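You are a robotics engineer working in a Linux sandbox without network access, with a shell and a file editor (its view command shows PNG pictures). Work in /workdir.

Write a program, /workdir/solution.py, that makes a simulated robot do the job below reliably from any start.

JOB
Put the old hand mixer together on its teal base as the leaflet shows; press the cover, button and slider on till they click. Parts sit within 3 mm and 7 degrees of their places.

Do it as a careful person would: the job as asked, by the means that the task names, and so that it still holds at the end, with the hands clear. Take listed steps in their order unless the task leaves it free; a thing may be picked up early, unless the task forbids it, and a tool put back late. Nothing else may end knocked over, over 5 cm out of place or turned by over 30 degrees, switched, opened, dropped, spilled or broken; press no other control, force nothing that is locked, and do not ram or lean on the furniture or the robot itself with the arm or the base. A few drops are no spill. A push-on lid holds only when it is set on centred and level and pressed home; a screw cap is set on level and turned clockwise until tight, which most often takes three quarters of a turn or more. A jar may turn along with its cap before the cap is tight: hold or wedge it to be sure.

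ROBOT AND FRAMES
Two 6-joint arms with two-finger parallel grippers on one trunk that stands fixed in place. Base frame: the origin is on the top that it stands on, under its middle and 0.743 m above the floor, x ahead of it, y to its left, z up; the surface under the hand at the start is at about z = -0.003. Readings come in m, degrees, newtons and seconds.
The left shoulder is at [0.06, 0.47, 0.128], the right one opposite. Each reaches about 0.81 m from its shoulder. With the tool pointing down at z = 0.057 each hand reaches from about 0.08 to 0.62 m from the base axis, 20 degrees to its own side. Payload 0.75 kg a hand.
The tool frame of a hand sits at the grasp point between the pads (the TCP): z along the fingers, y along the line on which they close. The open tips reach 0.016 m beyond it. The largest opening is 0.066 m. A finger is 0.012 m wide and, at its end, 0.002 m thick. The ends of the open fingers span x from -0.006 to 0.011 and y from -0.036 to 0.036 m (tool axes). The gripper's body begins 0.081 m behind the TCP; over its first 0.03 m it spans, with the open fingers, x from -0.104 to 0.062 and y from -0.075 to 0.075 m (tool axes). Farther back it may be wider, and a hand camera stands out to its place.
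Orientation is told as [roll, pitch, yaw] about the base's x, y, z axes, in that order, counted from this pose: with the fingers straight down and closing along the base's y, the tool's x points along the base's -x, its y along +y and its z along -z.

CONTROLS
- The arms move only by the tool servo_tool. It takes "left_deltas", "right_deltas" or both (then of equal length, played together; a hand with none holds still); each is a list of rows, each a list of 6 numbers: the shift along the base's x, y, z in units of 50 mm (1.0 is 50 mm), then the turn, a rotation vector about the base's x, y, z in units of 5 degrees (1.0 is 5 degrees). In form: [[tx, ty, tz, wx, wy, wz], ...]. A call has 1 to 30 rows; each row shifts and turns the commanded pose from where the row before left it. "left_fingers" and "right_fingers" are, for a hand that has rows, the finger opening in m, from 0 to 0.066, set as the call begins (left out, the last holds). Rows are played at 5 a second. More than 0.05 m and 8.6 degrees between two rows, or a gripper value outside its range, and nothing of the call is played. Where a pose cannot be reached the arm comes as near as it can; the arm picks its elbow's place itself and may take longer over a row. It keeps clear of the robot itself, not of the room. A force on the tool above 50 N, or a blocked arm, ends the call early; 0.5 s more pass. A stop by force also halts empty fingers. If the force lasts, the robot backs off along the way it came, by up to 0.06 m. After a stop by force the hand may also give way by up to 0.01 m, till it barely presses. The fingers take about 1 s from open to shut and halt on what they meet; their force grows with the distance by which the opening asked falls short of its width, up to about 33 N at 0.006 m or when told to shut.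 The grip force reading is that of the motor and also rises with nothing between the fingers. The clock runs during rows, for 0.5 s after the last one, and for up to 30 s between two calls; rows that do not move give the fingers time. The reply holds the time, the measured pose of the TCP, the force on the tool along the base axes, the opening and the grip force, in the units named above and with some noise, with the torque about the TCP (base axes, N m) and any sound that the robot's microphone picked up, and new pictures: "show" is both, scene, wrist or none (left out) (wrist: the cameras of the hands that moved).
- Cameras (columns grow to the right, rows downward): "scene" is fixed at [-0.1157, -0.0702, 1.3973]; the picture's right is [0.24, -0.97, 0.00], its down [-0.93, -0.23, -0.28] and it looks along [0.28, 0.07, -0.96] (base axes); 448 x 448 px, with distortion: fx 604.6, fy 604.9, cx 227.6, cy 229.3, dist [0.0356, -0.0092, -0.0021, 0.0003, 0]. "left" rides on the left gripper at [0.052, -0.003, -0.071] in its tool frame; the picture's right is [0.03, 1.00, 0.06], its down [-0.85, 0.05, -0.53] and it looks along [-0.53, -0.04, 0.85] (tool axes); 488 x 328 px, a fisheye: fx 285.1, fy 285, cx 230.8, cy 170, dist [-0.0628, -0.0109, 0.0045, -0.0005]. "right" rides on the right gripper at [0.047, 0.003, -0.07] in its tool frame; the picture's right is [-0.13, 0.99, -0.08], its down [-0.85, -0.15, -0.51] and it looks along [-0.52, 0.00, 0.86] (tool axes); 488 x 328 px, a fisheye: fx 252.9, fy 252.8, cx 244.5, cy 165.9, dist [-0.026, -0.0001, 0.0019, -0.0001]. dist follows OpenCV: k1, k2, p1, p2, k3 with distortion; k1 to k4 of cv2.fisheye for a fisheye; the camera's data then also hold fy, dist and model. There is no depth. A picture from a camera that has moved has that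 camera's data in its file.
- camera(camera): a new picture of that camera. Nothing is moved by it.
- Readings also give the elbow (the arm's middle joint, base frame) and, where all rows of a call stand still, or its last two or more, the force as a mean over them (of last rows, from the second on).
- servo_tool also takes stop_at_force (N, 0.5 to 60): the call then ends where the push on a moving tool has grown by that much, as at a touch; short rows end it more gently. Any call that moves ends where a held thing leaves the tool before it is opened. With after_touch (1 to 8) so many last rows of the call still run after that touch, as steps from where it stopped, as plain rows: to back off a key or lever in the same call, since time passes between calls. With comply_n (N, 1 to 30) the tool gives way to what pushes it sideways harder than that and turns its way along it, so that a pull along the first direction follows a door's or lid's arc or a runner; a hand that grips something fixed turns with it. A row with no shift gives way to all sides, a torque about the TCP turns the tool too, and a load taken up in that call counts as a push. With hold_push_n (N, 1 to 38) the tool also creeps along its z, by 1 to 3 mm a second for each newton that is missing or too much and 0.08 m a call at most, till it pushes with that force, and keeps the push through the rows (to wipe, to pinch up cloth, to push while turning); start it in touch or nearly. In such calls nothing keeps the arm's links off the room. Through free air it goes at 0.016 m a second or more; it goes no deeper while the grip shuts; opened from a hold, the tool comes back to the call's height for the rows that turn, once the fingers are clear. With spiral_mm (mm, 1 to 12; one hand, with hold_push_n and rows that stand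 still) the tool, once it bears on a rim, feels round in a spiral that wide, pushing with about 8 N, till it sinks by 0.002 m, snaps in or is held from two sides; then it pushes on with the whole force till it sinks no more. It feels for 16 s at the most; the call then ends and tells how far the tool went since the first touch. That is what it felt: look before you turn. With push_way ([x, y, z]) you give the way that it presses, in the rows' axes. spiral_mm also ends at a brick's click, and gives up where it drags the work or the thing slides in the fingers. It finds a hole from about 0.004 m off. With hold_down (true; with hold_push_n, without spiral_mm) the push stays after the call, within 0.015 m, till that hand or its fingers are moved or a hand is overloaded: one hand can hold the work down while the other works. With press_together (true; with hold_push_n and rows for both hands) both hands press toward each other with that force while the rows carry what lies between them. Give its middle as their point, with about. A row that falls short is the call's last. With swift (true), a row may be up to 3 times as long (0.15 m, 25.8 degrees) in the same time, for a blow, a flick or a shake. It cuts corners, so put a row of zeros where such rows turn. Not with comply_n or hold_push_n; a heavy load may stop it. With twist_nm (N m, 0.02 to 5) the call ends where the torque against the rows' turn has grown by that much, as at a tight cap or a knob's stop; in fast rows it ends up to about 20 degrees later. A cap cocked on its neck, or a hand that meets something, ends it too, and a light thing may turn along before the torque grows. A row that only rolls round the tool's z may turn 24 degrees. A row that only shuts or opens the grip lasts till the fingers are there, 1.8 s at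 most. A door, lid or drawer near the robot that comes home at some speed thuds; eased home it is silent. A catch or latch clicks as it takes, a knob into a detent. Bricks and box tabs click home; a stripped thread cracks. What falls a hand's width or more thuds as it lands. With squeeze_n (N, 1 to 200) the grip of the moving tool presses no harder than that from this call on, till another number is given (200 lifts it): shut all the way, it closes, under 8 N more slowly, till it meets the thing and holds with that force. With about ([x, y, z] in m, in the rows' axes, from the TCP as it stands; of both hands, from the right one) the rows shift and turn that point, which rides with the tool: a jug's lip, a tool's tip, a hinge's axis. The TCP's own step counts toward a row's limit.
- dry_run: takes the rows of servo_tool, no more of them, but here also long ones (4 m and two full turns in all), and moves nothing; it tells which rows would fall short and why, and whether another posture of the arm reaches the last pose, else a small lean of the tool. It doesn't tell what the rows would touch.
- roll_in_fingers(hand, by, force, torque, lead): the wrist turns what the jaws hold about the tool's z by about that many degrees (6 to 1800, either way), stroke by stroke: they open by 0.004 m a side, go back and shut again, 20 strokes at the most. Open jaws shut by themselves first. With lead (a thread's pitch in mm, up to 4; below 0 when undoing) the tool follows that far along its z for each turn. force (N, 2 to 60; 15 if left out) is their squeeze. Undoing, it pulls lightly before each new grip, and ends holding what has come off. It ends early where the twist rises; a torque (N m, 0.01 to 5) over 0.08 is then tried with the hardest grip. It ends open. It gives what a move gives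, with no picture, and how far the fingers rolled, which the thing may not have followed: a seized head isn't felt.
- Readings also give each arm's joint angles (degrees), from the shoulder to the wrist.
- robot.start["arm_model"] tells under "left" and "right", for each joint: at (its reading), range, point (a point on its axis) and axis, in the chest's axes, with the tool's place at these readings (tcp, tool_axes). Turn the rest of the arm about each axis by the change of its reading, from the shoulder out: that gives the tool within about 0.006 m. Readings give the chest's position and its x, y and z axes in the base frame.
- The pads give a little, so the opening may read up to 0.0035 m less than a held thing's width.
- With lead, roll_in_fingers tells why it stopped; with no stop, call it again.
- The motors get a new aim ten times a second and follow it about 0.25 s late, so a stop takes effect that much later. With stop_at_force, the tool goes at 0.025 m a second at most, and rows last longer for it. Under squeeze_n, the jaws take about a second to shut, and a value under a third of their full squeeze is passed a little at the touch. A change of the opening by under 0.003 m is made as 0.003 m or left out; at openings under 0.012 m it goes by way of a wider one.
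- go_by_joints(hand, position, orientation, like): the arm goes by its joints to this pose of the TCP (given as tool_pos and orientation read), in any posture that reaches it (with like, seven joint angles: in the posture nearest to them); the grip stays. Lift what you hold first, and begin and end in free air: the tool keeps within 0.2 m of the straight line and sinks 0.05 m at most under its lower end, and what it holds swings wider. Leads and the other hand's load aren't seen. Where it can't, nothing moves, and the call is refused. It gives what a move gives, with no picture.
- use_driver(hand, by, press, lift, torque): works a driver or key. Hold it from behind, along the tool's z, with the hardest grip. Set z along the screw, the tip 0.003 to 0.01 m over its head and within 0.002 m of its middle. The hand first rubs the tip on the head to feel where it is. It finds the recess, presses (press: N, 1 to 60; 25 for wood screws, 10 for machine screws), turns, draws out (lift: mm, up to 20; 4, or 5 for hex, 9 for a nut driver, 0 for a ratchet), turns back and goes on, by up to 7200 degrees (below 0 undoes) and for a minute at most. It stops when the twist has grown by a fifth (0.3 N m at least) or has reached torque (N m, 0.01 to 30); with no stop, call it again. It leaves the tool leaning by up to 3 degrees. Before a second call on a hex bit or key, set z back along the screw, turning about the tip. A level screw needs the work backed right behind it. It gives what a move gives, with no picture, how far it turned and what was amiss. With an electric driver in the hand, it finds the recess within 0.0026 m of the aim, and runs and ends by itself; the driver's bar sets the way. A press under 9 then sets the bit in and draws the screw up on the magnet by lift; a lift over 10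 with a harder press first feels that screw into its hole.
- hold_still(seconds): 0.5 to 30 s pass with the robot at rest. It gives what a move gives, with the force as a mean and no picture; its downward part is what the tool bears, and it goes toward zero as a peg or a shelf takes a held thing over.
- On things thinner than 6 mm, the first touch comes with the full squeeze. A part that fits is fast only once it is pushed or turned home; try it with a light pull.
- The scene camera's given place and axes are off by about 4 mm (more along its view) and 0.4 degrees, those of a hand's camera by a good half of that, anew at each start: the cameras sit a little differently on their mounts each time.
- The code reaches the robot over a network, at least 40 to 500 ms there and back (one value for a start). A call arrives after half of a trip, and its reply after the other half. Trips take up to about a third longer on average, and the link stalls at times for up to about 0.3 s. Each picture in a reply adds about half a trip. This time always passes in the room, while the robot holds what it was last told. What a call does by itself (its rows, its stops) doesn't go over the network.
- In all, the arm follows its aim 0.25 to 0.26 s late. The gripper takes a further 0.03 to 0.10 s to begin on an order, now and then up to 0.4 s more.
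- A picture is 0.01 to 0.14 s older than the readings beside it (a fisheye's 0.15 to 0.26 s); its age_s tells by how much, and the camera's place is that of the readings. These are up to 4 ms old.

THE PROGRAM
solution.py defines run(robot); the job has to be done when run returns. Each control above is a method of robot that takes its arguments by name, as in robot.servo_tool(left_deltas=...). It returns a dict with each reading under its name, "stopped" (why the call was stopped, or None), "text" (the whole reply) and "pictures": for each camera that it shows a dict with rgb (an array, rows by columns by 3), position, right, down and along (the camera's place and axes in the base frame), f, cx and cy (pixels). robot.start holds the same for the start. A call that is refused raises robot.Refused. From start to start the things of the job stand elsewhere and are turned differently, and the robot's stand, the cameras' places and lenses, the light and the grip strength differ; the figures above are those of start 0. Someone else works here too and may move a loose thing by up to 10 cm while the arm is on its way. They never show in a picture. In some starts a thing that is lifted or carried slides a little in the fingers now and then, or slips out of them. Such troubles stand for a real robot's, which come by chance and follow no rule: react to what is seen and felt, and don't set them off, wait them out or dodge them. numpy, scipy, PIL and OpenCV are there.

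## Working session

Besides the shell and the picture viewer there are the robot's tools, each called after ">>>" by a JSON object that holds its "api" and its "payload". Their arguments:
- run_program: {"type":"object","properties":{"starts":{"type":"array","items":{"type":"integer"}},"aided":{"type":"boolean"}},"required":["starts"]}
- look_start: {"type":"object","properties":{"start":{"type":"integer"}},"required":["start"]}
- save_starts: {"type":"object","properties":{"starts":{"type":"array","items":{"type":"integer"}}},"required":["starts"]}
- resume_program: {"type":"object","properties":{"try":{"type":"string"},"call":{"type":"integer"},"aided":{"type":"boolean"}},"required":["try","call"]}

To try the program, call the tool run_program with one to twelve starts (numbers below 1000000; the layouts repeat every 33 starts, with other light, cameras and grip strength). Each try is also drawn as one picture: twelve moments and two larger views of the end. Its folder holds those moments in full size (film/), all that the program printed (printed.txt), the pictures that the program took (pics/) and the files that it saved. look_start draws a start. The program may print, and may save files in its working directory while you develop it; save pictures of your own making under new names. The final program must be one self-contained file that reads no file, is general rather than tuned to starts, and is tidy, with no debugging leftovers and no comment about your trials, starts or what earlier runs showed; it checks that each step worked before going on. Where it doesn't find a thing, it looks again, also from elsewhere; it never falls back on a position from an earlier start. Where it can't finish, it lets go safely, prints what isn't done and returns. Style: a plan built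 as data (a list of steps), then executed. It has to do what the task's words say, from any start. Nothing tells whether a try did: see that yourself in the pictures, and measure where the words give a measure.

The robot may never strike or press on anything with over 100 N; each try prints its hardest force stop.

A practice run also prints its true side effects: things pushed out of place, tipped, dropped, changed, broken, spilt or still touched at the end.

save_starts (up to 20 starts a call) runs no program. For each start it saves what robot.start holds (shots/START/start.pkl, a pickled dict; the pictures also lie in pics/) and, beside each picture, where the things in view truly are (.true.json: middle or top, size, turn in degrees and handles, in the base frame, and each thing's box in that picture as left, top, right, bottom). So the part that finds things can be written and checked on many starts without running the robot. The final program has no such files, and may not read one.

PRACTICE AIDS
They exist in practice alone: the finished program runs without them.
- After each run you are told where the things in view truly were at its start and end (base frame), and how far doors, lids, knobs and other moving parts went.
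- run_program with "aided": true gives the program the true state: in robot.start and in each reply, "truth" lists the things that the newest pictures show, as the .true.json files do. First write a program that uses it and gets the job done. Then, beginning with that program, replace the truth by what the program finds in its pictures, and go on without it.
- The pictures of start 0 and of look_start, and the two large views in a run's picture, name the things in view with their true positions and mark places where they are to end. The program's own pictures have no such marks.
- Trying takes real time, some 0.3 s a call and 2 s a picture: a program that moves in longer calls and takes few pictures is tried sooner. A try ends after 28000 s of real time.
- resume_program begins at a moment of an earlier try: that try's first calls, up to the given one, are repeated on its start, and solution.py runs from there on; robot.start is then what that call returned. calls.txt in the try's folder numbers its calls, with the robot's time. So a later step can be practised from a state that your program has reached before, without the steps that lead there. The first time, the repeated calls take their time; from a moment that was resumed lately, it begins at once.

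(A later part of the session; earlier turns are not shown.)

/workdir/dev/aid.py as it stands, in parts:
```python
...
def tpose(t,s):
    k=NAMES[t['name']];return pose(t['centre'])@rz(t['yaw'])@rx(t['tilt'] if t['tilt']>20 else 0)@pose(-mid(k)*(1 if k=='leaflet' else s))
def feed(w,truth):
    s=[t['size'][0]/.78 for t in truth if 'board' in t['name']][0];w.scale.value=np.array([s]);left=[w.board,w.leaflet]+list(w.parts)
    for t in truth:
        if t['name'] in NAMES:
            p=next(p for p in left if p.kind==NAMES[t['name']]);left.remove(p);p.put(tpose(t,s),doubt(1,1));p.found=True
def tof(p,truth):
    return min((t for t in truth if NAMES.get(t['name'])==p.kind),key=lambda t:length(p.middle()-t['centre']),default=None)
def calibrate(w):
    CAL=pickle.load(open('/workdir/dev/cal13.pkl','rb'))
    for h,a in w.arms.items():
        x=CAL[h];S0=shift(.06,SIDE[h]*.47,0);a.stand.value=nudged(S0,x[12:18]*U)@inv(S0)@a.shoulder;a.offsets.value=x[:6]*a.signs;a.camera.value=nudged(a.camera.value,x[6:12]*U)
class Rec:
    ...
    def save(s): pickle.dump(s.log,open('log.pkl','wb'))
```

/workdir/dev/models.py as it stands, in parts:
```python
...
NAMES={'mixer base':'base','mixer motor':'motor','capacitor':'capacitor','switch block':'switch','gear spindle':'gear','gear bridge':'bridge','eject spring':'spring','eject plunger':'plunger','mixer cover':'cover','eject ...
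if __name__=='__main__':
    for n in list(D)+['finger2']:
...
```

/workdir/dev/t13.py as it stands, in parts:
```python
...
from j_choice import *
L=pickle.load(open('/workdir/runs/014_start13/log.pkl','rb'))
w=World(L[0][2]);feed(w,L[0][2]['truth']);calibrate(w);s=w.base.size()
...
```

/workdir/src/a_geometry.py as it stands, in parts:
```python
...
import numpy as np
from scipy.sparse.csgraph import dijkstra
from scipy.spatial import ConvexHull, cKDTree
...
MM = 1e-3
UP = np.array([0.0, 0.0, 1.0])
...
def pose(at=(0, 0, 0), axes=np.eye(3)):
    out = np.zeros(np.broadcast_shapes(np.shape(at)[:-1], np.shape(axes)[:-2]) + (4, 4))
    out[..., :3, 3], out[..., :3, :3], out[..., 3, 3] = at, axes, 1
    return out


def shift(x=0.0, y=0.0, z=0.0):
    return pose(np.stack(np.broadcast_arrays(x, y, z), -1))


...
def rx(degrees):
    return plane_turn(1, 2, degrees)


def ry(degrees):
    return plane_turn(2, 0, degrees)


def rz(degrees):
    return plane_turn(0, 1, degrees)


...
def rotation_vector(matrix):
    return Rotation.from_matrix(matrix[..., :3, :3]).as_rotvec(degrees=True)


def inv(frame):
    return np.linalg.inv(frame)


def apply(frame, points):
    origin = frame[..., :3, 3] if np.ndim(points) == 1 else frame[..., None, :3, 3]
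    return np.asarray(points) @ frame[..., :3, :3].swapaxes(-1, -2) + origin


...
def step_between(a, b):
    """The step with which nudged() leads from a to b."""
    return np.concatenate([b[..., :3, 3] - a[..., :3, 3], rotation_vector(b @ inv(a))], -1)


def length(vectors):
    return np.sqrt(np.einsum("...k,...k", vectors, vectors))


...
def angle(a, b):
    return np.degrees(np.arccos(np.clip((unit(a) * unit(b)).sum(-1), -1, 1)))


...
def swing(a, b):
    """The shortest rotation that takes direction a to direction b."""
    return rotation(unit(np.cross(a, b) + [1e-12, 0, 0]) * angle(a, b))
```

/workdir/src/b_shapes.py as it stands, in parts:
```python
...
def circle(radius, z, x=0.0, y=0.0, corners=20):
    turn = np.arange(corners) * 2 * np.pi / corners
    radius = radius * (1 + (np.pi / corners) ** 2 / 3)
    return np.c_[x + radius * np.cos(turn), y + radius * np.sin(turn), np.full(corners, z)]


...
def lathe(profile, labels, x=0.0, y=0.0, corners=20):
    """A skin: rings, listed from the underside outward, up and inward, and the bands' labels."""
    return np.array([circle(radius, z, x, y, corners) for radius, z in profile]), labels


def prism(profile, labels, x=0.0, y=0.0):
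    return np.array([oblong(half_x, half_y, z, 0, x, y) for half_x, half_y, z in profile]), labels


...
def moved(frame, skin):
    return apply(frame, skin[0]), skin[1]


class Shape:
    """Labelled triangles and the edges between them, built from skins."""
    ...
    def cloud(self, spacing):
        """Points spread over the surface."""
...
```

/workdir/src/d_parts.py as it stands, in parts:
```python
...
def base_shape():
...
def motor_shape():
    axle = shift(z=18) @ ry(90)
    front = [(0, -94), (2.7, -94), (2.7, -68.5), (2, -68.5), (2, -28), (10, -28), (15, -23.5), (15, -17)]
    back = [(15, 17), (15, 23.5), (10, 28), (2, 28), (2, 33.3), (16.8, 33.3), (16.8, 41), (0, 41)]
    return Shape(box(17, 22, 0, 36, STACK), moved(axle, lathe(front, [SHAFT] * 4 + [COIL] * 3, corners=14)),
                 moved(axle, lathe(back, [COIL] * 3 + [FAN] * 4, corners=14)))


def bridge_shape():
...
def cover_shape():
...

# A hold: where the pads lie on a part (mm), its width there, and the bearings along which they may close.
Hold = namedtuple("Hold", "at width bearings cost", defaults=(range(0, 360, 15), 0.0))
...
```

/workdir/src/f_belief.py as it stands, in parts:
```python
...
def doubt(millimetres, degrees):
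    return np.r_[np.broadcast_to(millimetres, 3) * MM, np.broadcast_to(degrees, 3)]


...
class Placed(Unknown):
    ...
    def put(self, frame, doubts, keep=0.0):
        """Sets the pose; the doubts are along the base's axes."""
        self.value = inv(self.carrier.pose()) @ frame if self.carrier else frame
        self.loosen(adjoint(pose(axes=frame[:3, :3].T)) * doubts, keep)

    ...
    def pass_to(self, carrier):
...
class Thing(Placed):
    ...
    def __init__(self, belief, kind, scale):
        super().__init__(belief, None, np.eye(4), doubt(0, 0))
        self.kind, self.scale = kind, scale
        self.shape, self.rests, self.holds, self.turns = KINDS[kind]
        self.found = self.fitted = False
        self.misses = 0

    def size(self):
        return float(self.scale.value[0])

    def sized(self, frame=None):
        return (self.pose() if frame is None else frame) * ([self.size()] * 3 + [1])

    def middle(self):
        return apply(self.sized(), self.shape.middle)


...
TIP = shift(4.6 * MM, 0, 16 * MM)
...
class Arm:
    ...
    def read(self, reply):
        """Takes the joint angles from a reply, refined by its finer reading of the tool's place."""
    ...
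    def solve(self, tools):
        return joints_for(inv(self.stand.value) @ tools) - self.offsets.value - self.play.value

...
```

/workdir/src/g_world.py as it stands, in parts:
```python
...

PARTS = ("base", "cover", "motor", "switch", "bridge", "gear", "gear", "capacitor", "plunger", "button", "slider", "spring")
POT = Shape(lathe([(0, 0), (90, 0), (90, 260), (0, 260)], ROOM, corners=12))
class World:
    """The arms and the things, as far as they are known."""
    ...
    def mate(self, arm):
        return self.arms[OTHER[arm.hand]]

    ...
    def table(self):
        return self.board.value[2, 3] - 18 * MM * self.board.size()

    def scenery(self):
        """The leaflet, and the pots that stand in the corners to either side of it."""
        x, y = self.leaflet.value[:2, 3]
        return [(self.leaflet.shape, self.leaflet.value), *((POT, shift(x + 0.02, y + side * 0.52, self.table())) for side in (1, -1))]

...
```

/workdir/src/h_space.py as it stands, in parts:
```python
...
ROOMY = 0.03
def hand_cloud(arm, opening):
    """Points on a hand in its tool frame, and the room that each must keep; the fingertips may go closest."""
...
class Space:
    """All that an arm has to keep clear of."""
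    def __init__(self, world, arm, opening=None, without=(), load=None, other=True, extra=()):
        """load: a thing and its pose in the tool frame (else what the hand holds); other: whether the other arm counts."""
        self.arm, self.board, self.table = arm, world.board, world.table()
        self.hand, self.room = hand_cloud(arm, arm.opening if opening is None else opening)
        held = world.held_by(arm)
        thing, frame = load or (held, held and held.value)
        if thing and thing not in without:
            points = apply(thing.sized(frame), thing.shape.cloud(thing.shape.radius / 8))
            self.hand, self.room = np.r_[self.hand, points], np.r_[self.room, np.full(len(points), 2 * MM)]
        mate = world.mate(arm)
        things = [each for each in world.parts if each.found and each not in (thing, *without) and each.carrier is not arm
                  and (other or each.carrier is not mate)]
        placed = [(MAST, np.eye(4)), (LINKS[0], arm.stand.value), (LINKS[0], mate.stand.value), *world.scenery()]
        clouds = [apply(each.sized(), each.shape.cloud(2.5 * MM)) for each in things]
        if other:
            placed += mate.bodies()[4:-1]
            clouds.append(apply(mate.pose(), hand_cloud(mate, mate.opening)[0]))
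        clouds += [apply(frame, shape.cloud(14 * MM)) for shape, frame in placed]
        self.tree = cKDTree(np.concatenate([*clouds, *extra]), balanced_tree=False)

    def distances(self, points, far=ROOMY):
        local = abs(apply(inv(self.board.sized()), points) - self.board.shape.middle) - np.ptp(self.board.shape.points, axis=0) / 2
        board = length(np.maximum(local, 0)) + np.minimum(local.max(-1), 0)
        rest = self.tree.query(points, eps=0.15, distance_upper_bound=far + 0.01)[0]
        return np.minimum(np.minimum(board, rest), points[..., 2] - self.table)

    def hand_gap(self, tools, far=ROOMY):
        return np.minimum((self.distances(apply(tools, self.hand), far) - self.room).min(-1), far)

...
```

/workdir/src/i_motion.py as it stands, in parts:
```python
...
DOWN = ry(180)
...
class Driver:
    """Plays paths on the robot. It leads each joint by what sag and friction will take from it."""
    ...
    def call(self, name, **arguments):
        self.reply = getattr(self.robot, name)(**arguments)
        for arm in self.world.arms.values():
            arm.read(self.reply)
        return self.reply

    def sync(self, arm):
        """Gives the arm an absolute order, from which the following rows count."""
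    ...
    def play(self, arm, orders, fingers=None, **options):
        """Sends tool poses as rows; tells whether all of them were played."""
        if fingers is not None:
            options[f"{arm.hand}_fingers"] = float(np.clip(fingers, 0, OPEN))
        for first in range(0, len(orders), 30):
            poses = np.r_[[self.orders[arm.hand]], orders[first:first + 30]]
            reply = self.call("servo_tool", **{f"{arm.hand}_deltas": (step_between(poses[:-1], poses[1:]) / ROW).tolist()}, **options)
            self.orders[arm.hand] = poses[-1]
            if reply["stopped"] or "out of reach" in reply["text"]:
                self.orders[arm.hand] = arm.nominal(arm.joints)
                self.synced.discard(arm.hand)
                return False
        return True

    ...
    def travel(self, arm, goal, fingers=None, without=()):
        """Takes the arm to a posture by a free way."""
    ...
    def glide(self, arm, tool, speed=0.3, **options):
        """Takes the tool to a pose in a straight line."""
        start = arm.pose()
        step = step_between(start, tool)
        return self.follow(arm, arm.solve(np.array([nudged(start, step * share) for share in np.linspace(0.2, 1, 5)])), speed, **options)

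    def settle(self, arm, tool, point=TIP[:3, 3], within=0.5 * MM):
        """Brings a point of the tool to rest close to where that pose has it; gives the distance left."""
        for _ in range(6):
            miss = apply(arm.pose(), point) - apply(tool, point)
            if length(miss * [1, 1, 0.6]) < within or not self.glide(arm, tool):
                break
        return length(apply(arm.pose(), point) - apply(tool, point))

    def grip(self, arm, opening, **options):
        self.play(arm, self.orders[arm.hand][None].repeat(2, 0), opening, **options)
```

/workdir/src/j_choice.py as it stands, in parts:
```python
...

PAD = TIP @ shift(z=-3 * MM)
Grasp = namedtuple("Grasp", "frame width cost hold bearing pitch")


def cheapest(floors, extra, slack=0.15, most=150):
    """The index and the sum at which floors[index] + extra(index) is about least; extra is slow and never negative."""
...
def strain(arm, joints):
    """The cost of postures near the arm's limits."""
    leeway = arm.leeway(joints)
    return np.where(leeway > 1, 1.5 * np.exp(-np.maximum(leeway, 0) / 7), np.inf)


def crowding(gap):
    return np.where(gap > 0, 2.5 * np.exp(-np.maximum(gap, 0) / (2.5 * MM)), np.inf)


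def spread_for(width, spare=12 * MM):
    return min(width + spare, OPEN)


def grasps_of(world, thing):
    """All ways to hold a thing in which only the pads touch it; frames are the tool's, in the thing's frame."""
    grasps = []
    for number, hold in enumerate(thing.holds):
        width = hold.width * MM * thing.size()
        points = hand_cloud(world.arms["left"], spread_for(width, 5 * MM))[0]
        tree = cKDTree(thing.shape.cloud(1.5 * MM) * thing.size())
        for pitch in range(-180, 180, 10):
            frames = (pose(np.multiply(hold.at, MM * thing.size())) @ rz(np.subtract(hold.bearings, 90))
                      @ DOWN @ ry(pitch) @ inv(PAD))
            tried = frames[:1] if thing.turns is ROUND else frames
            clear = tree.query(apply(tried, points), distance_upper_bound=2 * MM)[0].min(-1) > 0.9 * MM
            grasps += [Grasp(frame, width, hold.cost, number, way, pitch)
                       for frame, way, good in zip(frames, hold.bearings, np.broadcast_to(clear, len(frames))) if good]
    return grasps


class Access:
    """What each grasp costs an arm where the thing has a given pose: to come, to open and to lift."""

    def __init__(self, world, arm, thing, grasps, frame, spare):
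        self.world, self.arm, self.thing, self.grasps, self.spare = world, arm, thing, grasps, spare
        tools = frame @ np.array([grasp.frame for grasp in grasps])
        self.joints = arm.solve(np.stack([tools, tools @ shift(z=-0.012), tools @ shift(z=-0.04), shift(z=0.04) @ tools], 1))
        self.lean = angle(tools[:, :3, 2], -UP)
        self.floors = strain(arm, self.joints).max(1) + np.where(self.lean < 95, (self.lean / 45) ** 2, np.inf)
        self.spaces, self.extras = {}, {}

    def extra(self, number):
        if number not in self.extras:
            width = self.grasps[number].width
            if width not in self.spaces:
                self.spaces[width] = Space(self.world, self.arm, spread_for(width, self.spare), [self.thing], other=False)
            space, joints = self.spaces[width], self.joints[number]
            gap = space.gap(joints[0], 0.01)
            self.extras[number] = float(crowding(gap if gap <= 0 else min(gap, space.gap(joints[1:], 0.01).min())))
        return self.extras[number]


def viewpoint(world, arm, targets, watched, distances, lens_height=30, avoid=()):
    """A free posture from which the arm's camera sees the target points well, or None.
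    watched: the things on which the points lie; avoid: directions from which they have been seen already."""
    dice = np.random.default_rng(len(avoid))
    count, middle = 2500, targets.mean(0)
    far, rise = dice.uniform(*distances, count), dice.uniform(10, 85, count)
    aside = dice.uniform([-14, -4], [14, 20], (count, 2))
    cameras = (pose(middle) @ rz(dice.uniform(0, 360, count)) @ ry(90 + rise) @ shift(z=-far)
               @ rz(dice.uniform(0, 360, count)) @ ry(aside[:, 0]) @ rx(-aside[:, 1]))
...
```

View /workdir/v/a.png

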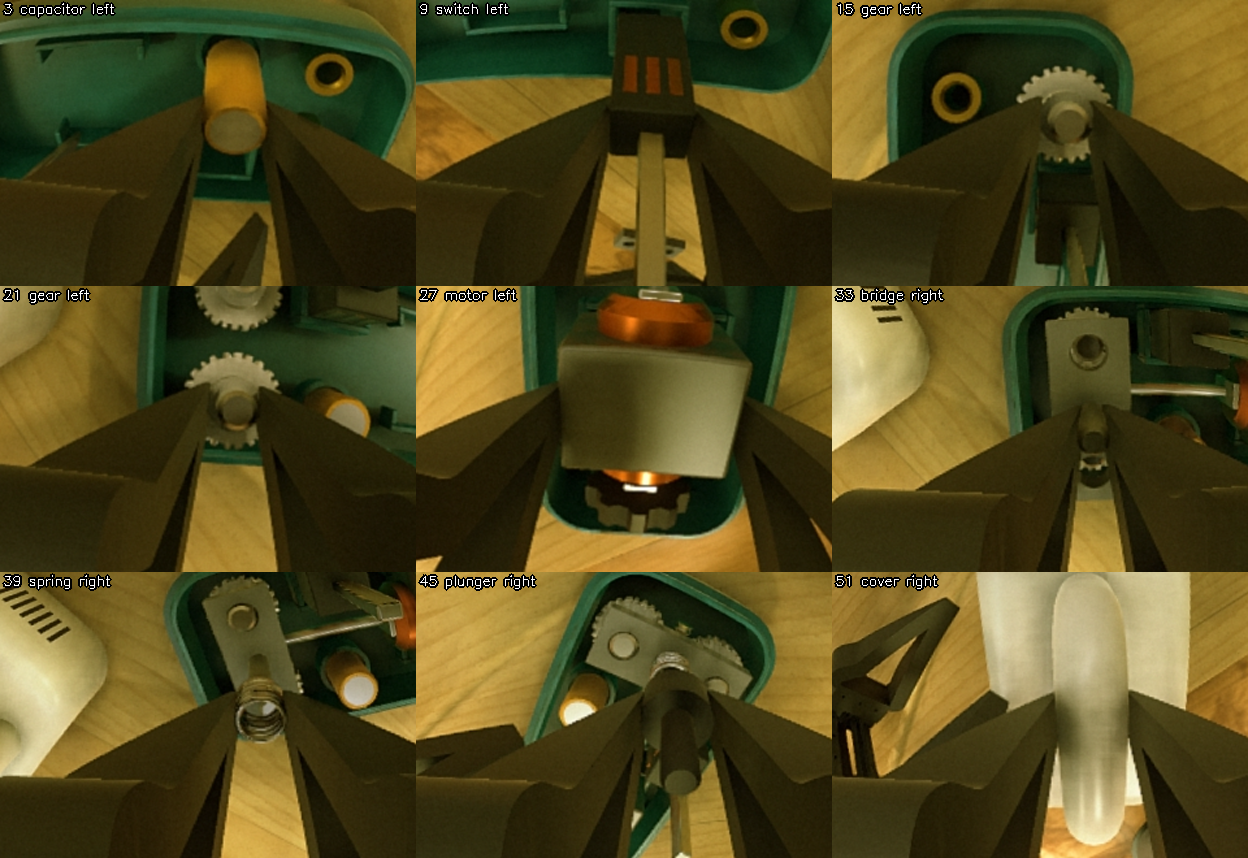

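```bash
cd /workdir && python3 - <<'E'
p='src/d_parts.py';s=open(p).read()
i=s.index('# A hold:')
s=s[:i]+'''# A hold: where the pads lie on a part (mm), its width there, the bearings along which they may close, how much less
# it is liked than others, how far the tips reach past it, and whether it will do for fitting the part.
Hold = namedtuple("Hold", "at width bearings cost depth fits", defaults=((0,), 0.0, 4.0, True))
# rests: directions in a part that may point up where it lies; it may be put down in the first `steady` of them.
# turns: the turns about z that leave it alike.
Kind = namedtuple("Kind", "shape rests steady holds turns", defaults=([UP], 1, [], (0,)))
ROUND = tuple(range(0, 360, 15))
SIDES = [UP, (1, 0, 0), -UP, (0, 1, 0), (-1, 0, 0), (0, -1, 0)]
ALONG, ACROSS = (0, 180), (90, 270)

KINDS = {
    "board": Kind(Shape(box(390, 155, -18, 0, [ROOM, ROOM, PINE]))),
    "leaflet": Kind(Shape(moved(shift(y=-95) @ rx(-28), box(210, 1.5, 0, 298, CARD)), box(210, 96, 0, 2, ROOM))),
    "base": Kind(base_shape(), [UP], 1,
                 [Hold((x, y, 22), 5.5, ACROSS, abs(x) / 30, 7) for x in (-5, 20, 50) for y in (-37, 37)]),
    "capacitor": Kind(Shape(lathe([(0, 0), (7.8, 0), (7.8, 35.2), (6.1, 36), (0, 36)], [CAN] * 3 + [CAN_TOP])),
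                      SIDES[:3], 2, [Hold((0, 0, 28), 16), Hold((0, 0, 9), 16, cost=0.5)], ROUND),
    "switch": Kind(Shape(prism([(0, 0, 0), (10, 9, 0), (10, 9, 43.8), (2.8, 2, 43.8), (2.8, 2, 88), (0, 0, 88)],
                               [BLOCK] * 3 + [LEVER] * 2), box(7.2, 0.15, 23.4, 33.6, CONTACTS, 0, -9)),
                   SIDES, 2, [Hold((0, 0, z), width, bearings, cost) for z, cost in ((36, 0), (14, 0.5))
                              for width, bearings in ((20, ALONG), (18, ACROSS))]),
    "gear": Kind(Shape(lathe([(0, 0), (3.2, 0), (4, 0.8), (4, 15), (13.2, 15), (13.2, 23), (7, 23), (7, 31), (4.1, 31),
                              (4.1, 41.2), (3.3, 42), (0, 42)],
                             [SPINDLE] * 3 + [WHEEL] * 3 + [HUB] * 2 + [PIN] * 3, corners=16)),
                 [(0.9, 0, -0.44), UP, -UP, (0.85, 0, 0.53), (1, 0, 0)], 1,
                 [Hold((0, 0, 29), 14), Hold((0, 0, 37), 8.2, cost=0.6), Hold((0, 0, 19), 26.5, cost=0.3, depth=5),
                  Hold((0, 0, 6), 8, cost=0.6)], ROUND),
    "motor": Kind(motor_shape(), [UP, (0, 1, 0), (0, -1, 0), -UP], 3,
                  [Hold((0, 0, 25), 44, ACROSS), Hold((0, 0, 18), 44, ACROSS, 0.5, 0)]),
    "bridge": Kind(bridge_shape(), [UP, (1, 0, 0), (0.95, 0, -0.3), (0, 1, 0)], 2,
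                   [Hold((0, 0, 5.5), 54, (90,), depth=3), Hold((0, 0, 5.5), 22, depth=3),
                    Hold((0, 0, 20), 7, range(0, 180, 30), 1.0)], ALONG),
    "spring": Kind(Shape(lathe([(5, 0), (6.5, 0), (6.5, 14), (5, 14), (5, 0)], [WIRE] * 3 + [BORE], corners=16)),
                   SIDES[:2], 2, [Hold((0, 0, 7.5), 13)], ROUND),
    "plunger": Kind(Shape(lathe([(0, 11), (4.3, 11), (4.3, 0), (9, 0), (9, 14), (4, 14), (4, 37.2), (3.2, 38), (0, 38)],
                                [HOLE] * 2 + [CUP] * 3 + [STEM] * 3, corners=16)),
                    SIDES[:2], 2, [Hold((0, 0, 8), 17.5), Hold((0, 0, 30), 8, cost=0.8)], ROUND),
    "cover": Kind(cover_shape(), [rx(tilt)[2, :3] for tilt in (0, 121, -121, 95, -95, 140, -140, 162, -162)], 3,
                  [*(Hold((x, 0, 92), 19, ACROSS, (x - 21) / 20, 9) for x in (21, 34)),
                   *(Hold((x, 0, 67), 19, ALONG, 0.5 + abs(x) / 15, 8, False) for x in (-3.2, 69.9)),
                   *(Hold((x, y, 8), 2.5, ACROSS, 1.5 + abs(x) / 30, 8, False) for x in (-40, 0, 40) for y in (-38.7, 38.7)),
                   *(Hold((x, 0, 8), 2.5, ALONG, 4, 8, False) for x in (-88.7, 88.7))]),
    "button": Kind(Shape(lathe([(0, 10), (4.5, 10), (4.5, 0), (10, 0), (10, 13.5), (8.7, 15.1), (0, 15.1)],
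                               [HOLE] * 2 + [KNOB] * 3 + [KNOB_TOP])), SIDES[:3], 3, [Hold((0, 0, 8), 20)], ROUND),
    "slider": Kind(Shape(prism([(0, 0, 10), (3.6, 2.6, 10), (3.6, 2.6, 0), (11, 7.2, 0), (11, 7.2, 13.5), (0, 0, 13.5)],
                               [HOLE] * 2 + [SLIDE] * 2 + [SLIDE_TOP])),
                   SIDES[:4], 4, [Hold((0, 0, 7.5), 15, (90,)), Hold((0, 0, 7.5), 22)], ALONG),
}
'''
open(p,'w').write(s)
p='src/f_belief.py';s=open(p).read()
s=s.replace("self.shape, self.rests, self.holds, self.turns = KINDS[kind]","self.shape, self.rests, self.steady, self.holds, self.turns = KINDS[kind]")
open(p,'w').write(s)
p='src/h_space.py';s=open(p).read()
old=s[s.index('    def distances('):s.index('    def hand_gap(')]
s=s.replace(old,'''    def distances(self, points, far=ROOMY):
        return np.minimum(self.world.above_ground(points), self.tree.query(points, eps=0.15, distance_upper_bound=far + 0.01)[0])

''').replace("self.arm, self.board, self.table = arm, world.board, world.table()","self.world, self.arm = world, arm")
open(p,'w').write(s)
p='src/g_world.py';s=open(p).read()
s=s.replace('''    def scenery(self):''','''    def above_ground(self, points):
        """How far points are from the board and the table."""
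        local = abs(apply(inv(self.board.sized()), points) - self.board.shape.middle) - np.ptp(self.board.shape.points, axis=0) / 2
        board = (length(np.maximum(local, 0)) + np.minimum(local.max(-1), 0)) * self.board.size()
        return np.minimum(board, points[..., 2] - self.table())

    def scenery(self):''')
open(p,'w').write(s)
p='src/j_choice.py';s=open(p).read()
a=s.index('def grasps_of');b=s.index('def viewpoint')
s=s[:a]+'''def grasps_of(world, thing):
    """The ways to hold a thing in which only the pads touch it."""
    tree, grasps = cKDTree(thing.shape.cloud(1.5 * MM) * thing.size()), []
    for hold in thing.holds:
        width = hold.width * MM * thing.size()
        points = hand_cloud(world.arms["left"], spread_for(width, 5 * MM))[0]
        points = np.r_[points, points[points[:, 2] > 0] - 0.015 * UP]
        for way, pitch in itertools.product(hold.bearings, range(-180, 180, 10)):
            frame = (pose(np.multiply(hold.at, MM * thing.size())) @ rz(way - 90) @ DOWN @ ry(pitch)
                     @ shift(z=hold.depth * MM) @ inv(TIP))
            if tree.query(apply(frame, points), distance_upper_bound=MM)[0].min() > 0.9 * MM:
                grasps.append(Grasp(rz(thing.turns) @ frame, width, hold))
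    return grasps


def resting_places(world, thing, count, dice):
    """Poses in which a thing could be put down on the board, with room round it."""
    spots = apply(world.board.sized(), dice.uniform(-1, 1, (20 * count, 3)) * (0.3, 0.14 - thing.shape.radius * 0.7, 0))
    room = Space(world, world.arms["left"], without=[thing], other=False).tree.query(spots)[0] - thing.shape.radius
    merit = np.minimum(room, 0.06) - 0.3 * abs(spots[:, 0] - 0.27) + dice.uniform(0, 0.04, len(spots))
    best = np.argsort(-merit)[:count]
    frames = []
    for spot in spots[best[room[best] > 0]]:
        frame = rz(dice.uniform(0, 360)) @ pose(axes=swing(np.array(thing.rests[dice.integers(thing.steady)], float), UP))
        points = apply(thing.sized(frame), thing.shape.points)
        frames.append(pose(spot - [*(points.min(0) + points.max(0))[:2] / 2, points[:, 2].min()]) @ frame)
    return frames


class Itinerary:
    """Finds how to get a thing from where it is to one of its goals: in one grasp if that can be done, else with
    stops on the board or a change of hands. Places and grasps are the nodes of a graph; its edges are first priced
    roughly, and checked against the surroundings only when the best way runs along them."""

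    def __init__(self, world, thing, grasps, goals, stops, dice):
        """goals: poses with their prices; stops: poses in which it may be put down between."""
        self.world, self.thing, self.grasps, self.dice = world, thing, grasps, dice
        self.arms = list(world.arms.values())
        self.places = np.array([thing.pose(), *(frame for frame, _ in goals), *stops])
        self.prices = np.array([np.inf, *(price for _, price in goals), *[np.inf] * len(stops)])
        self.frames = np.array([grasp.frames for grasp in grasps])
        self.costs = np.array([[self.rough_cost(arm, place @ self.frames) for arm in self.arms] for place in self.places])
        self.costs += np.array([[1 + grasp.hold.cost / 2] for grasp in grasps])
        self.costs[1:1 + len(goals), :, [not grasp.hold.fits for grasp in grasps]] = np.inf
        self.costs[1 + len(goals):] += 1
        apart = angle(self.frames[:, None, :1, :3, 2], self.frames[..., :3, 2])
        self.swaps = np.where(apart > 75, 2.5 + ((apart - 130) / 50) ** 2, np.inf)
        self.spaces, self.checked, self.meetings = {}, set(), {}

    def space(self, arm, width, spare):
        if (arm, width, spare) not in self.spaces:
            self.spaces[arm, width, spare] = Space(self.world, arm, spread_for(width, spare), [self.thing], other=False)
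        return self.spaces[arm, width, spare]

    def rough_cost(self, arm, tools):
        lean = angle(tools[..., :3, 2], -UP)
        costs, likely = np.full(lean.shape, np.inf), lean < 95
        likely[likely] = self.world.above_ground(apply(tools[likely], HAND_CORNERS)).min(-1) > 6 * MM
        costs[likely] = (lean[likely] / 45) ** 2 + strain(arm, arm.solve(tools[likely]))
        return costs

    def check_access(self, place, hand, number, turn):
        """Prices the coming, opening and lifting of one grasp at one place."""
        arm, tool = self.arms[hand], self.places[place] @ self.frames[number, turn]
        joints = arm.solve(np.array([tool, tool @ shift(z=-0.012), tool @ shift(z=-0.04), shift(z=0.04) @ tool]))
        space, strains = self.space(arm, self.grasps[number].width, 6 * MM if place else SPARE), strain(arm, joints)
        gap = space.gap(joints[0], 0.01) if np.isfinite(strains.max()) else 0
        self.costs[place, hand, number, turn] += strains.max() - strains[0] + crowding(
            gap if gap <= 0 else min(gap, space.gap(joints[1:], 0.01).min()))
        self.checked.add((place, hand, number, turn))

    def check_swap(self, left, right):
        """Prices the change of hands between two grasps, and finds a pose in the air for it."""
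        grasps, costs = (self.grasps[left], self.grasps[right]), self.swaps[left, right]
        (points, _), (others, room) = (hand_cloud(arm, grasp.width) for arm, grasp in zip(self.arms, grasps))
        tree = cKDTree(apply(grasps[0].frames[0], points), balanced_tree=False)
        for share in (np.flatnonzero(others[:, 2] > 0)[::3], slice(None)):
            turns = np.argsort(costs)[:np.isfinite(costs).sum() if np.ndim(share) else 3]
            gaps = tree.query(apply(grasps[1].frames[turns], others[share]), distance_upper_bound=0.02)[0] - 1.6 * room[share]
            costs[turns] += crowding(gaps.min(-1))
        turn = turns[costs[turns].argmin()]
        cost, self.meetings[left, right] = costs[turn], None
        costs[:] = np.inf
        if np.isfinite(cost):
            frames = pose(self.dice.uniform((0.2, -0.13, 0.07), (0.42, 0.13, 0.2), (1500, 3)),
                          Rotation.random(1500, random_state=self.dice).as_matrix()) @ pose(-grasps[0].frames[0, :3, 3])
            tools = frames @ grasps[0].frames[0], frames @ grasps[1].frames[turn]
            joints = [arm.solve(np.stack([tool, tool @ shift(z=-0.05)], 1)) for arm, tool in zip(self.arms, tools)]
            over_base = np.exp(-(length((tools[0][:, :3, 3] - self.world.base.middle())[:, :2]) / 0.09) ** 2)
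            floors = sum(strain(*each).max(1) for each in zip(self.arms, joints)) / 2 + 4 * tools[0][:, 2, 3] + over_base
            spaces = [self.space(arm, grasp.width, SPARE) for arm, grasp in zip(self.arms, grasps)]
            load = self.thing.shape.cloud(self.thing.shape.radius / 8)
            best, extra = cheapest(floors, lambda number: 0 if spaces[0].distances(apply(frames[number], load)).min() > 0.02 and all(
                space.gap(each[number], 0.013).min() > 0.012 for space, each in zip(spaces, joints)) else np.inf, most=4)
            if best is not None:
                costs[turn], self.meetings[left, right] = cost + extra / 3, (tools[0][best], tools[1][best])

    def legs(self, limit=np.inf, checks=500):
        """The legs of the best way, or None."""
        places, grasps = len(self.places), len(self.grasps)
        graph = np.zeros((places + 2 * grasps,) * 2)
        for _ in range(checks):
            graph[:places, places:] = self.costs.min(-1).reshape(places, -1)
            graph[places:-grasps, -grasps:] = self.swaps.min(-1)
            costs, before = dijkstra(csr_matrix(np.where(graph < np.inf, graph, 0)), False, 0, True)
            way = [(costs[:places] + self.prices).argmin()]
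            self.cost = costs[way[0]] + self.prices[way[0]]
            if not self.cost < limit:
                return None
            while way[0]:
                way.insert(0, before[way[0]])
            legs = []
            for start, node, end in zip(way, way[1:], way[2:]):
                if node >= places:
                    hand, number = divmod(node - places, grasps)
                    legs.append(Leg(self.arms[hand], self.grasps[number], self.tool_at(start, hand, number),
                                    self.tool_at(end, hand, number), end >= places))
            if all(leg.start is not None and leg.end is not None for leg in legs):
                return legs
        return None

    def tool_at(self, node, hand, number):
        """The tool's pose where a grasp meets a node of the graph; None if that edge had yet to be checked."""
        if node < len(self.places):
            turn = self.costs[node, hand, number].argmin()
            if (node, hand, number, turn) in self.checked:
                return self.places[node] @ self.frames[number, turn]
            return self.check_access(node, hand, number, turn)
        pair = (number, (node - len(self.places)) % len(self.grasps))[::1 - 2 * hand]
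        return self.meetings[pair][hand] if pair in self.meetings else self.check_swap(*pair)


'''+s[b:]
s=s.replace('''PAD = TIP @ shift(z=-3 * MM)
Grasp = namedtuple("Grasp", "frame width cost hold bearing pitch")
''','''SPARE = 12 * MM
HAND_CORNERS = np.array([(58, 0, -72), (-100, -21, -98), (-100, 21, -98), *itertools.product((-24, 28), (-75, 75), (-81,))]) * MM
# A grasp: the tool's poses in the thing's frame, one for each turn that leaves the thing alike.
Grasp = namedtuple("Grasp", "frames width hold")
# A leg of a thing's way: the tool's poses at its two ends, and whether the other hand takes over there.
Leg = namedtuple("Leg", "arm grasp start end hands_over")
''').replace("def spread_for(width, spare=12 * MM):","def spread_for(width, spare=SPARE):")
open(p,'w').write(s)
p='src/a_geometry.py';s=open(p).read()
s=s.replace("from scipy.sparse.csgraph","from scipy.sparse import csr_matrix\nfrom scipy.sparse.csgraph")
open(p,'w').write(s)
E
cat > dev/t14.py <<'E'
from aid import *
from j_choice import *
import json,glob
SEATS=[('capacitor',(-26,-21,4),14),('switch',(-26,21,4),18),('gear',(-60,17.5,4),14),('gear',(-60,-17.5,4),14),('motor',(22,0,4),12),('bridge',(-60,0,35),11),('spring',(-60,0,43),24),('plunger',(-60,0,57),10),('cover',(0,0,26),20),('slider',(-26,21,82),10),('button',(-60,0,85),10)]
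def world(n):
    st=pickle.load(open(f'/workdir/shots/{n}/start.pkl','rb'));T={}
    for f in glob.glob(f'/workdir/shots/{n}/pics/*.true.json'):
        j=json.load(open(f));j=j['things'] if isinstance(j,dict) else j
        for t in j: T[t['name'],tuple(t['centre'])]=t
    w=World(st);feed(w,list(T.values()));return w
if __name__=='__main__':
  for n in map(int,sys.argv[1:]):
    w=world(n);s=w.base.size();out=[]
    for kind,at,depth in SEATS:
        p=next(p for p in w.parts if p.kind==kind and not p.fitted);seat=w.base.pose()@pose(np.array(at)*MM*s);t0=time.process_time()
        if p.found:
            G=grasps_of(w,p);dice=np.random.default_rng(0)
            for cnt,lim in((0,7),(80,np.inf)):
                I=Itinerary(w,p,G,[(seat,0)],resting_places(w,p,cnt,dice) if cnt else [],dice);L=I.legs(lim)
                if L: break
            d=''.join(l.arm.hand[0]+('>' if l.hands_over else '.') for l in L) if L else 'NONE'
            if len(d)>2: out.append(f"{kind[:4]}{round(angle(p.pose()[:3,2],UP))}:{d}{I.cost:.0f}/{time.process_time()-t0:.0f}s/{len(I.checked)}+{len(I.meetings)}")
        p.put(seat,doubt(1,1));p.fitted=p.found=True
    print(n,' '.join(out),flush=True)
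E
python3 dev/t14.py 13 0 3 5
```

```text
Traceback (most recent call last):
  File "/workdir/dev/t14.py", line 19, in <module>
    I=Itinerary(w,p,G,[(seat,0)],resting_places(w,p,cnt,dice) if cnt else [],dice);L=I.legs(lim)
                                                                                     ~~~~~~^^^^^
  File "/workdir/src/j_choice.py", line 154, in legs
    legs.append(Leg(self.arms[hand], self.grasps[number], self.tool_at(start, hand, number),
                                                          ~~~~~~~~~~~~^^^^^^^^^^^^^^^^^^^^^
  File "/workdir/src/j_choice.py", line 168, in tool_at
    return self.meetings[pair][hand] if pair in self.meetings else self.check_swap(*pair)
           ~~~~~~~~~~~~~~~~~~~^^^^^^
TypeError: 'NoneType' object is not subscriptable
```

```bash
cd /workdir && sed -i 's/cost, self.meetings\[left, right\] = costs\[turn\], None/cost, self.meetings[left, right] = costs[turn], (None, None)/' src/j_choice.py && (python3 dev/t14.py $(seq 0 16) > /tmp/a.txt 2>&1 & python3 dev/t14.py $(seq 17 32) > /tmp/b.txt 2>&1; wait; cat /tmp/a.txt /tmp/b.txt | cut -c1-250)
```

```text
0 gear116:l>r.6/5s/135+103 cove121:r>l.7/2s/17+21
1 cove121:r>l.7/1s/19+26
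2 cove121:r>l.7/1s/16+16
3 cove121:r>l.7/1s/21+29 slid90:l>r.12/4s/120+347
4 gear117:l>r.6/5s/190+86 cove121:r>l.7/1s/24+25
5 gear116:NONE9/34s/420+824 cove121:r>l.7/1s/14+20 slid180:l>r.11/2s/27+42
6 cove121:r>l.7/1s/8+7
7 spri0:NONE9/5s/1264+22 cove121:r>l.7/1s/27+34 slid90:NONEinf/0s/38+16 butt0:NONE9/5s/1246+17
8 gear116:l>r.6/10s/292+223 gear116:r>l.7/6s/213+134 cove121:r>l.7/0s/15+17
9 
10 cove139:r>l.7/1s/20+48
11 cove121:r>l.8/1s/10+12 slid0:l.r.10/8s/562+285
12 cove121:r>l.7/1s/18+38
13 slid0:l.r.10/2s/237+30
14 gear116:l>r.5/11s/347+233 slid0:l.r.12/1s/178+16
15 cove121:r>l.7/1s/23+36
16 cove121:r>l.7/1s/15+25
17 cove121:r>l.7/1s/27+46
18 cove121:r>l.7/1s/13+14 slid0:NONEinf/1s/133+4
19 gear90:l>r.6/5s/314+187 gear116:l>r.6/4s/177+123 cove121:r>l>r.8/1s/11+41
20 gear116:l>r.6/14s/386+250 cove121:r>l.7/2s/33+47
21 gear116:l>r.5/3s/120+78 cove136:r>l.7/1s/20+25
22 gear90:r>l.6/12s/596+328 gear90:l>r.6/9s/371+194 cove162:r>l.6/2s/34+57
23 cove121:r>l.7/1s/29+43
24 spri90:NONEinf/1s/152+58 cove121:r>l.7/1s/30+42 butt180:r>l.9/23s/342+145
25 gear90:l>r.6/6s/384+226 gear116:l>r.5/5s/191+143 spri90:NONE14/4s/1094+253 cove139:r>l.7/1s/19+44
26 cove121:r>l.7/1s/11+11
27 brid108:r>l.6/6s/196+240 cove103:r>l.7/1s/26+29
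28 cove121:r>l.7/1s/31+38
29 spri90:NONE13/4s/925+415 cove121:r>l.7/1s/19+29 slid0:l.l.11/9s/384+413
30 gear116:NONE9/40s/408+822 gear117:r>l.6/7s/187+112 cove121:r>l.7/2s/32+51
31 gear116:l>r.5/4s/168+118 cove139:r>l.7/5s/47+157
32 brid90:l>r.7/9s/219+351 spri90:NONE13/4s/934+396 cove139:r>l.7/2s/37+72
```

```bash
cd /workdir && cat > solution.py <<'E'
import sys; sys.path.insert(0,'/workdir/dev')
from aid import *
from j_choice import *
import traceback
SEATS=[('slider',(-26,21,82),10),('button',(-60,0,85),10)]
def run(robot):
    r=Rec(robot)
    try: go(r)
    except Exception: traceback.print_exc(file=sys.stdout)
    r.save();print('cpu',time.process_time())
def go(r):
    L=pickle.load(open('/workdir/runs/014_start13/log.pkl','rb'));r.log[0]=L[0]
    w=World(L[0][2]);feed(w,L[0][2]['truth']);calibrate(w);s=w.base.size()
    for x in L[:248]:
        for p in w.parts:
            t=tof(p,x[2]['truth'])
            if t: p.put(tpose(t,s),doubt(1,1))
    del L
    d=Driver(r,w)
    def upd(p):
        t=tof(p,d.reply['truth'])
        if t: p.put(tpose(t,s),doubt(1,1))
        return t
    def rel(p):
        t=upd(p);b=upd(w.base);pl=w.parts[8];upd(pl);return (inv(w.base.pose())@p.pose())[:3,3]/MM/s,t and((t['yaw']-b['yaw']+180)%360-180,t['tilt'],t['foot_top_z']),b['centre'],'plunger',(inv(w.base.pose())@pl.pose())[:3,3]/MM/s
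    def pic(a): r.camera(camera=a.hand)
    def park(a): d.travel(a,a.solve(shift(.28,.36*a.side,.2)@DOWN))
    a=w.arms['right'];d.call('servo_tool',right_deltas=[[0]*6]*12,hold_push_n=30);d.sync(a);d.grip(a,.03);d.glide(a,a.pose()@shift(z=-.04))
    for p in w.parts: upd(p)
    for a in w.arms.values(): park(a)
    for kind,at,depth in SEATS:
        p=next(p for p in w.parts if p.kind==kind);upd(p);r.tag=kind
        seat=w.base.pose()@pose(np.array(at)*MM*s);G=grasps_of(w,p)
        legs=Itinerary(w,p,G,[(seat,0)],[],np.random.default_rng(0)).legs(checks=2000);print('==',kind,[(l.arm.hand,l.grasp.hold.width,round(angle(l.start[:3,2],-UP)),round(angle(l.end[:3,2],-UP))) for l in legs])
        for n,leg in enumerate(legs):
            a=leg.arm;o=w.mate(a);g=leg.grasp;T=leg.start
            d.travel(a,a.solve(T@shift(z=-.04)),spread_for(g.width));pic(a)
            if n:
                pic(o);print(r.dry_run(**{a.hand+'_deltas':[list(T[:3,2]*.1)+[0,0,0]]*12})['text'][:600])
            d.glide(a,T@shift(z=-.002));d.settle(a,T,within=MM);d.grip(a,0);p.pass_to(a);print('open',a.opening)
            if n:
                pic(a);d.grip(o,o.opening+.012);d.glide(o,o.pose()@shift(z=-.05));d.grip(o,OPEN);pic(o);pic(a);park(o)
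            else: d.glide(a,shift(z=.04)@T)
            t=tof(p,d.reply['truth']);print('in hand',t and ((t['centre']-p.middle())/MM,t['tilt'],angle(p.pose()[:3,2],UP)))
            if leg.hands_over: d.travel(a,a.solve(leg.end));d.settle(a,leg.end,within=MM)
        d.travel(a,a.solve(shift(z=.035)@leg.end));upd(p);upd(w.base)
        turn=min(range(0,360,1 if p.turns is ROUND else 180),key=lambda t:length(rotation_vector(seat@rz(t)@inv(p.pose()))))
        goal=lambda h:w.base.pose()@pose(np.array(at)*MM*s+UP*h*MM)@rz(turn)@inv(p.value)
        d.glide(a,goal(depth+3))
        tg=np.r_[apply(seat,circle(5,depth-4,corners=4)*MM),apply(p.pose(),circle(6,2,corners=6)*MM)];q=viewpoint(w,o,tg,.008,(.11,.2),10)
        if q is not None: d.travel(o,q,OPEN)
        upd(p);d.settle(a,goal(depth+3),p.value[:3,3]);pic(o);pic(a);print('hover',*rel(p))
        for tr in range(4):
            T=goal(depth-4);d.glide(a,T,.06,free=False);lag=step_between(T,a.pose())[:3]/MM;print(' try',lag,*rel(p))
            if lag[2]<2: break
            d.settle(a,goal(depth+2),p.value[:3,3])
        T=goal(-1);d.glide(a,T,.1,free=False);print(' down',step_between(T,a.pose())[:3]/MM,*rel(p),d.reply[a.hand+'_force']);pic(o)
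        for f in(6,10,14,18,22,26,30):
            d.play(a,d.orders[a.hand][None].repeat(8,0),hold_push_n=f,push_way=[0,0,-1]);print(' push',f,step_between(T,a.pose())[:3]/MM,*rel(p),d.reply[a.hand+'_force'])
            if 'heard' in d.reply['text']: break
        pic(o);d.sync(a)
        d.grip(a,spread_for(g.width,.006));p.pass_to(None);p.fitted=True;d.glide(a,a.pose()@shift(z=-.04));print(' end',*rel(p));pic(o);pic(a);park(o);park(a)
E
```

```text
(no output)
```

>>> {"api": "resume_program", "payload": {"try": "014_start13", "call": 247, "aided": true}}

```text
start 13: the program ran to its end; ended at 489 s after 7 calls; force stops 0; side effects: none; picture: runs/016_start13/film.png
truly, at the start (base frame, m): mixer base middle [0.258, -0.062, 0.032], turned 146.0 degrees; mixer motor middle [0.379, 0.156, 0.035], turned -55.0 degrees; capacitor middle [0.228, 0.353, 0.035], turned -60.0 degrees; switch block middle [0.308, 0.328, 0.061], turned -152.0 degrees; gear spindle middle [0.229, 0.177, 0.024], turned 89.0 degrees; gear spindle middle [0.226, 0.242, 0.024], turned -82.0 degrees; gear bridge middle [0.169, -0.272, 0.033], turned -144.0 degrees; eject spring middle [0.241, -0.258, 0.024], turned 75.0 degrees; eject plunger middle [0.334, -0.363, 0.036], turned -83.0 degrees; mixer cover middle [0.375, -0.229, 0.069], turned 80.0 degrees; eject button middle [0.453, -0.267, 0.025], turned 122.0 degrees; speed slider middle [0.347, 0.316, 0.024], turned 124.0 degrees; pine work board middle [0.304, -0.023, 0.008], turned -87.0 degrees; mixer leaflet middle [0.596, -0.036, 0.132], turned -90.0 degrees
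truly, at the end (base frame, m): mixer base middle [0.258, -0.054, 0.032], turned 146.0 degrees; switch block middle [0.268, -0.086, 0.065], turned 146.0 degrees; eject plunger middle [0.307, -0.088, 0.093], turned 70.0 degrees; mixer cover middle [0.258, -0.054, 0.095], turned 146.0 degrees; eject button middle [0.453, -0.267, 0.025], turned 122.0 degrees; speed slider middle [0.347, 0.316, 0.024], turned 124.0 degrees; pot of basil middle [0.594, -0.528, 0.124], turned 110.0 degrees; pine work board middle [0.304, -0.023, 0.008], turned -87.0 degrees
   #1 heard: snap
Traceback (most recent call last):
  File "solution.py", line 8, in run
    try: go(r)
         ~~^^^
  File "solution.py", line 34, in go
    legs=Itinerary(w,p,G,[(seat,0)],[],np.random.default_rng(0)).legs(checks=2000);print('==',kind,[(l.arm.hand,l.grasp.hold.width,round(angle(l.start[:3,2],-UP)),round(angle(l.end[:3,2],-UP))) for l in legs])
                                                                                                                                                                                                           ^^^^
TypeError: 'NoneType' object is not iterable
cpu 26.815999577
```

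```bash
cd /workdir && cat > dev/t13.py <<'E'
from aid import *
from j_choice import *
L=pickle.load(open('/workdir/runs/014_start13/log.pkl','rb'))
w=World(L[0][2]);feed(w,L[0][2]['truth']);calibrate(w);s=w.base.size()
for x in L:
    r=x[2]
    for p in w.parts:
        t=tof(p,r['truth'])
        if t: p.put(tpose(t,s),doubt(1,1))
p=[p for p in w.parts if p.kind=='slider'][0];G=grasps_of(w,p);print(len(G))
seat=w.base.pose()@pose(np.array((-26,21,82))*MM*s);a=w.arms['left']
I=Itinerary(w,p,G,[(seat,0)],[],np.random.default_rng(0))
for i,g in enumerate(G):
  for m in range(2):
    T=seat@g.frames[m];gap=I.space(a,g.width,.006).hand_gap(T)/MM
    if gap>-1.5: print(g.hold.width,'z',(g.frames[m][:3,2]*100).round(),'x',(g.frames[m][:3,0]*100).round(),round(gap,1),I.costs[1,:,i,m])
E
python3 dev/t13.py | head -50
```

```text
72
15 z [ 94.   0. -34.] x [-34.   0. -94.] -1.4 [inf 3.5]
15 z [ 87.   0. -50.] x [-50.   0. -87.] -0.5 [inf 2.8]
15 z [ 77.   0. -64.] x [-64.   0. -77.] 2.5 [inf 2.2]
15 z [ 64.   0. -77.] x [-77.   0. -64.] 2.4 [inf 1.8]
15 z [ 50.   0. -87.] x [-87.   0. -50.] 2.6 [inf 1.4]
15 z [ 34.   0. -94.] x [-94.   0. -34.] 3.2 [inf 1.2]
15 z [ 17.   0. -98.] x [-98.   0. -17.] 2.7 [inf 1.1]
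15 z [-17.   0. -98.] x [ 98.  -0. -17.] 0.6 [1.9 1.1]
15 z [   0.    0. -100.] x [-100.    0.   -0.] -0.7 [inf  1.]
15 z [  -0.    0. -100.] x [100.  -0.  -0.] 3.5 [inf  1.]
15 z [ 17.  -0. -98.] x [98. -0. 17.] 3.7 [inf 1.1]
15 z [ 34.  -0. -94.] x [94. -0. 34.] 3.1 [inf 1.2]
15 z [ 50.  -0. -87.] x [87. -0. 50.] 2.7 [inf 1.4]
15 z [ 64.  -0. -77.] x [77. -0. 64.] 2.3 [inf 1.8]
22 z [  0. -98.  17.] x [  0. -17. -98.] -1.3 [inf inf]
22 z [   0. -100.    0.] x [   0.   -0. -100.] 0.8 [inf inf]
22 z [  0. -98. -17.] x [ -0.  17. -98.] 2.6 [inf inf]
22 z [  0. -94. -34.] x [ -0.  34. -94.] 2.7 [inf inf]
22 z [  0. -87. -50.] x [ -0.  50. -87.] 2.3 [inf 3.6]
22 z [  0. -77. -64.] x [ -0.  64. -77.] 2.2 [inf inf]
22 z [  0. -64. -77.] x [ -0.  77. -64.] 2.4 [inf 2.5]
22 z [  0. -50. -87.] x [ -0.  87. -50.] 2.6 [inf 1.5]
22 z [  0. -34. -94.] x [ -0.  94. -34.] 3.0 [inf 1.2]
22 z [  0. -17. -98.] x [ -0.  98. -17.] -0.7 [inf 1.1]
22 z [   0.    0. -100.] x [  -0. -100.   -0.] -1.2 [inf inf]
22 z [ -0. -17. -98.] x [ -0. -98.  17.] 3.7 [inf inf]
22 z [ -0. -34. -94.] x [ -0. -94.  34.] 3.0 [inf inf]
22 z [ -0. -50. -87.] x [ -0. -87.  50.] 2.6 [inf inf]
22 z [ -0. -64. -77.] x [ -0. -77.  64.] 2.4 [inf 2.7]
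22 z [ -0. -77. -64.] x [ -0. -64.  77.] 2.2 [inf inf]
22 z [ -0. -87. -50.] x [ -0. -50.  87.] 2.3 [inf 3.4]
22 z [ -0. -94. -34.] x [ -0. -34.  94.] 2.0 [inf 4.2]
```

```bash
cd /workdir && python3 - <<'E'
p='src/j_choice.py';s=open(p).read()
old=s[s.index("        apart = angle("):s.index("        self.spaces, self.checked")]
s=s.replace(old,'''        self.costs += UNCHECKED
        self.swaps = np.array([self.rough_swaps(grasp) for grasp in grasps]) + 3 * UNCHECKED
''')
s=s.replace('''    def check_access(''','''    def rough_swaps(self, grasp):
        """What it costs at least to go from one grasp to each other one with the other hand."""
        others = inv(grasp.frames[0]) @ self.frames
        apart = angle(others[..., :3, 2], UP)
        edges = np.array([FINGER_EDGES * (1, other.width / 2, 1) for other in self.grasps])
        x, y, z = np.moveaxis(edges[:, None] @ others[..., :3, :3].swapaxes(-1, -2) + (others[..., None, :3, 3] - TIP[:3, 3]), -1, 0)
        beyond = abs(y) - grasp.width / 2
        gap = np.max([z, abs(x) - 5 * MM + 0.27 * z, -beyond, beyond - 2 * MM + 0.45 * z], axis=0).min(-1)
        return np.where((apart > 75) & (gap > 2 * MM), 2.5 + ((apart - 120) / 50) ** 2 + crowding(gap - 2 * MM) / 2, np.inf)

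    def check_access(''')
s=s.replace("+= strains.max() - strains[0] + crowding(","+= strains.max() - strains[0] - UNCHECKED + crowding(")
old=s[s.index("        for share in (np.flatnonzero"):s.index("        costs[:] = np.inf")]
s=s.replace(old,'''        turns = np.argsort(costs)[:3]
        gaps = tree.query(apply(grasps[1].frames[turns], others), distance_upper_bound=0.02)[0] - 1.6 * room
        costs[turns] += crowding(gaps.min(-1)) / 2 - 3 * UNCHECKED
        turn = turns[costs[turns].argmin()]
        cost, self.meetings[left, right] = costs[turn], (None, None)
''')
s=s.replace('''# A grasp: the''','''FINGER_EDGES = np.array([(TIP[0, 3] + across * (5 * MM + 0.27 * back), side, TIP[2, 3] - back)
                         for across in (-1, 1) for side in (-1, 1) for back in (0, 0.007, 0.015, 0.025)])
UNCHECKED = 0.6
# A grasp: the''')
open(p,'w').write(s)
E
(python3 dev/t14.py $(seq 0 16) > /tmp/a.txt 2>&1 & python3 dev/t14.py $(seq 17 32) > /tmp/b.txt 2>&1; wait; cat /tmp/a.txt /tmp/b.txt | sed 's/cove121:r>l[^ ]*//' | awk 'NF>1' | cut -c1-250)
```

```text
0 gear116:l>r.6/0s/6+1 
3  slid90:l>r.10/1s/26+9
4 gear117:l>r.6/0s/19+1 
5 gear116:l>r>l.9/2s/180+26  slid180:l>r.11/0s/5+4
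7 spri0:NONE10/5s/1244+0  slid90:NONEinf/0s/55+1 butt0:NONE10/3s/982+0
8 gear116:l>r.7/0s/11+1 gear116:r>l.7/1s/52+9 
10 cove139:r>l.7/1s/2+1
11  slid0:l.r.10/1s/229+0
13 slid0:l.r.10/1s/149+0
14 gear116:l>r.6/0s/21+1 slid0:l.r.12/1s/110+0
18  slid0:NONEinf/1s/135+0
19 gear90:l>r.6/1s/65+1 gear116:l>r.6/0s/9+1 
20 gear116:l>r.6/0s/7+1 
21 gear116:l>r.6/0s/3+1 cove136:r>l.8/1s/2+1
22 gear90:r>l.7/1s/114+1 gear90:l>r.6/1s/84+1 cove162:r>l.6/1s/2+1
24 spri90:NONEinf/1s/256+0  butt180:r>l.10/2s/139+11
25 gear90:l>r.6/1s/55+1 gear116:l>r.5/0s/6+1 spri90:NONE15/2s/1082+0 cove139:r>l.7/1s/2+1
27 brid108:l>r.6/0s/12+1 cove103:r>l.7/1s/7+9
29 spri90:NONE15/2s/1287+0  slid0:l.l.11/1s/303+0
30 gear116:l>r>l.9/3s/304+42 gear117:r>l.6/0s/15+1 
31 gear116:l>r.6/0s/2+1 cove139:r>l.7/1s/2+1
32 spri90:NONE14/2s/1267+0 cove139:r>l.7/1s/3+2
```

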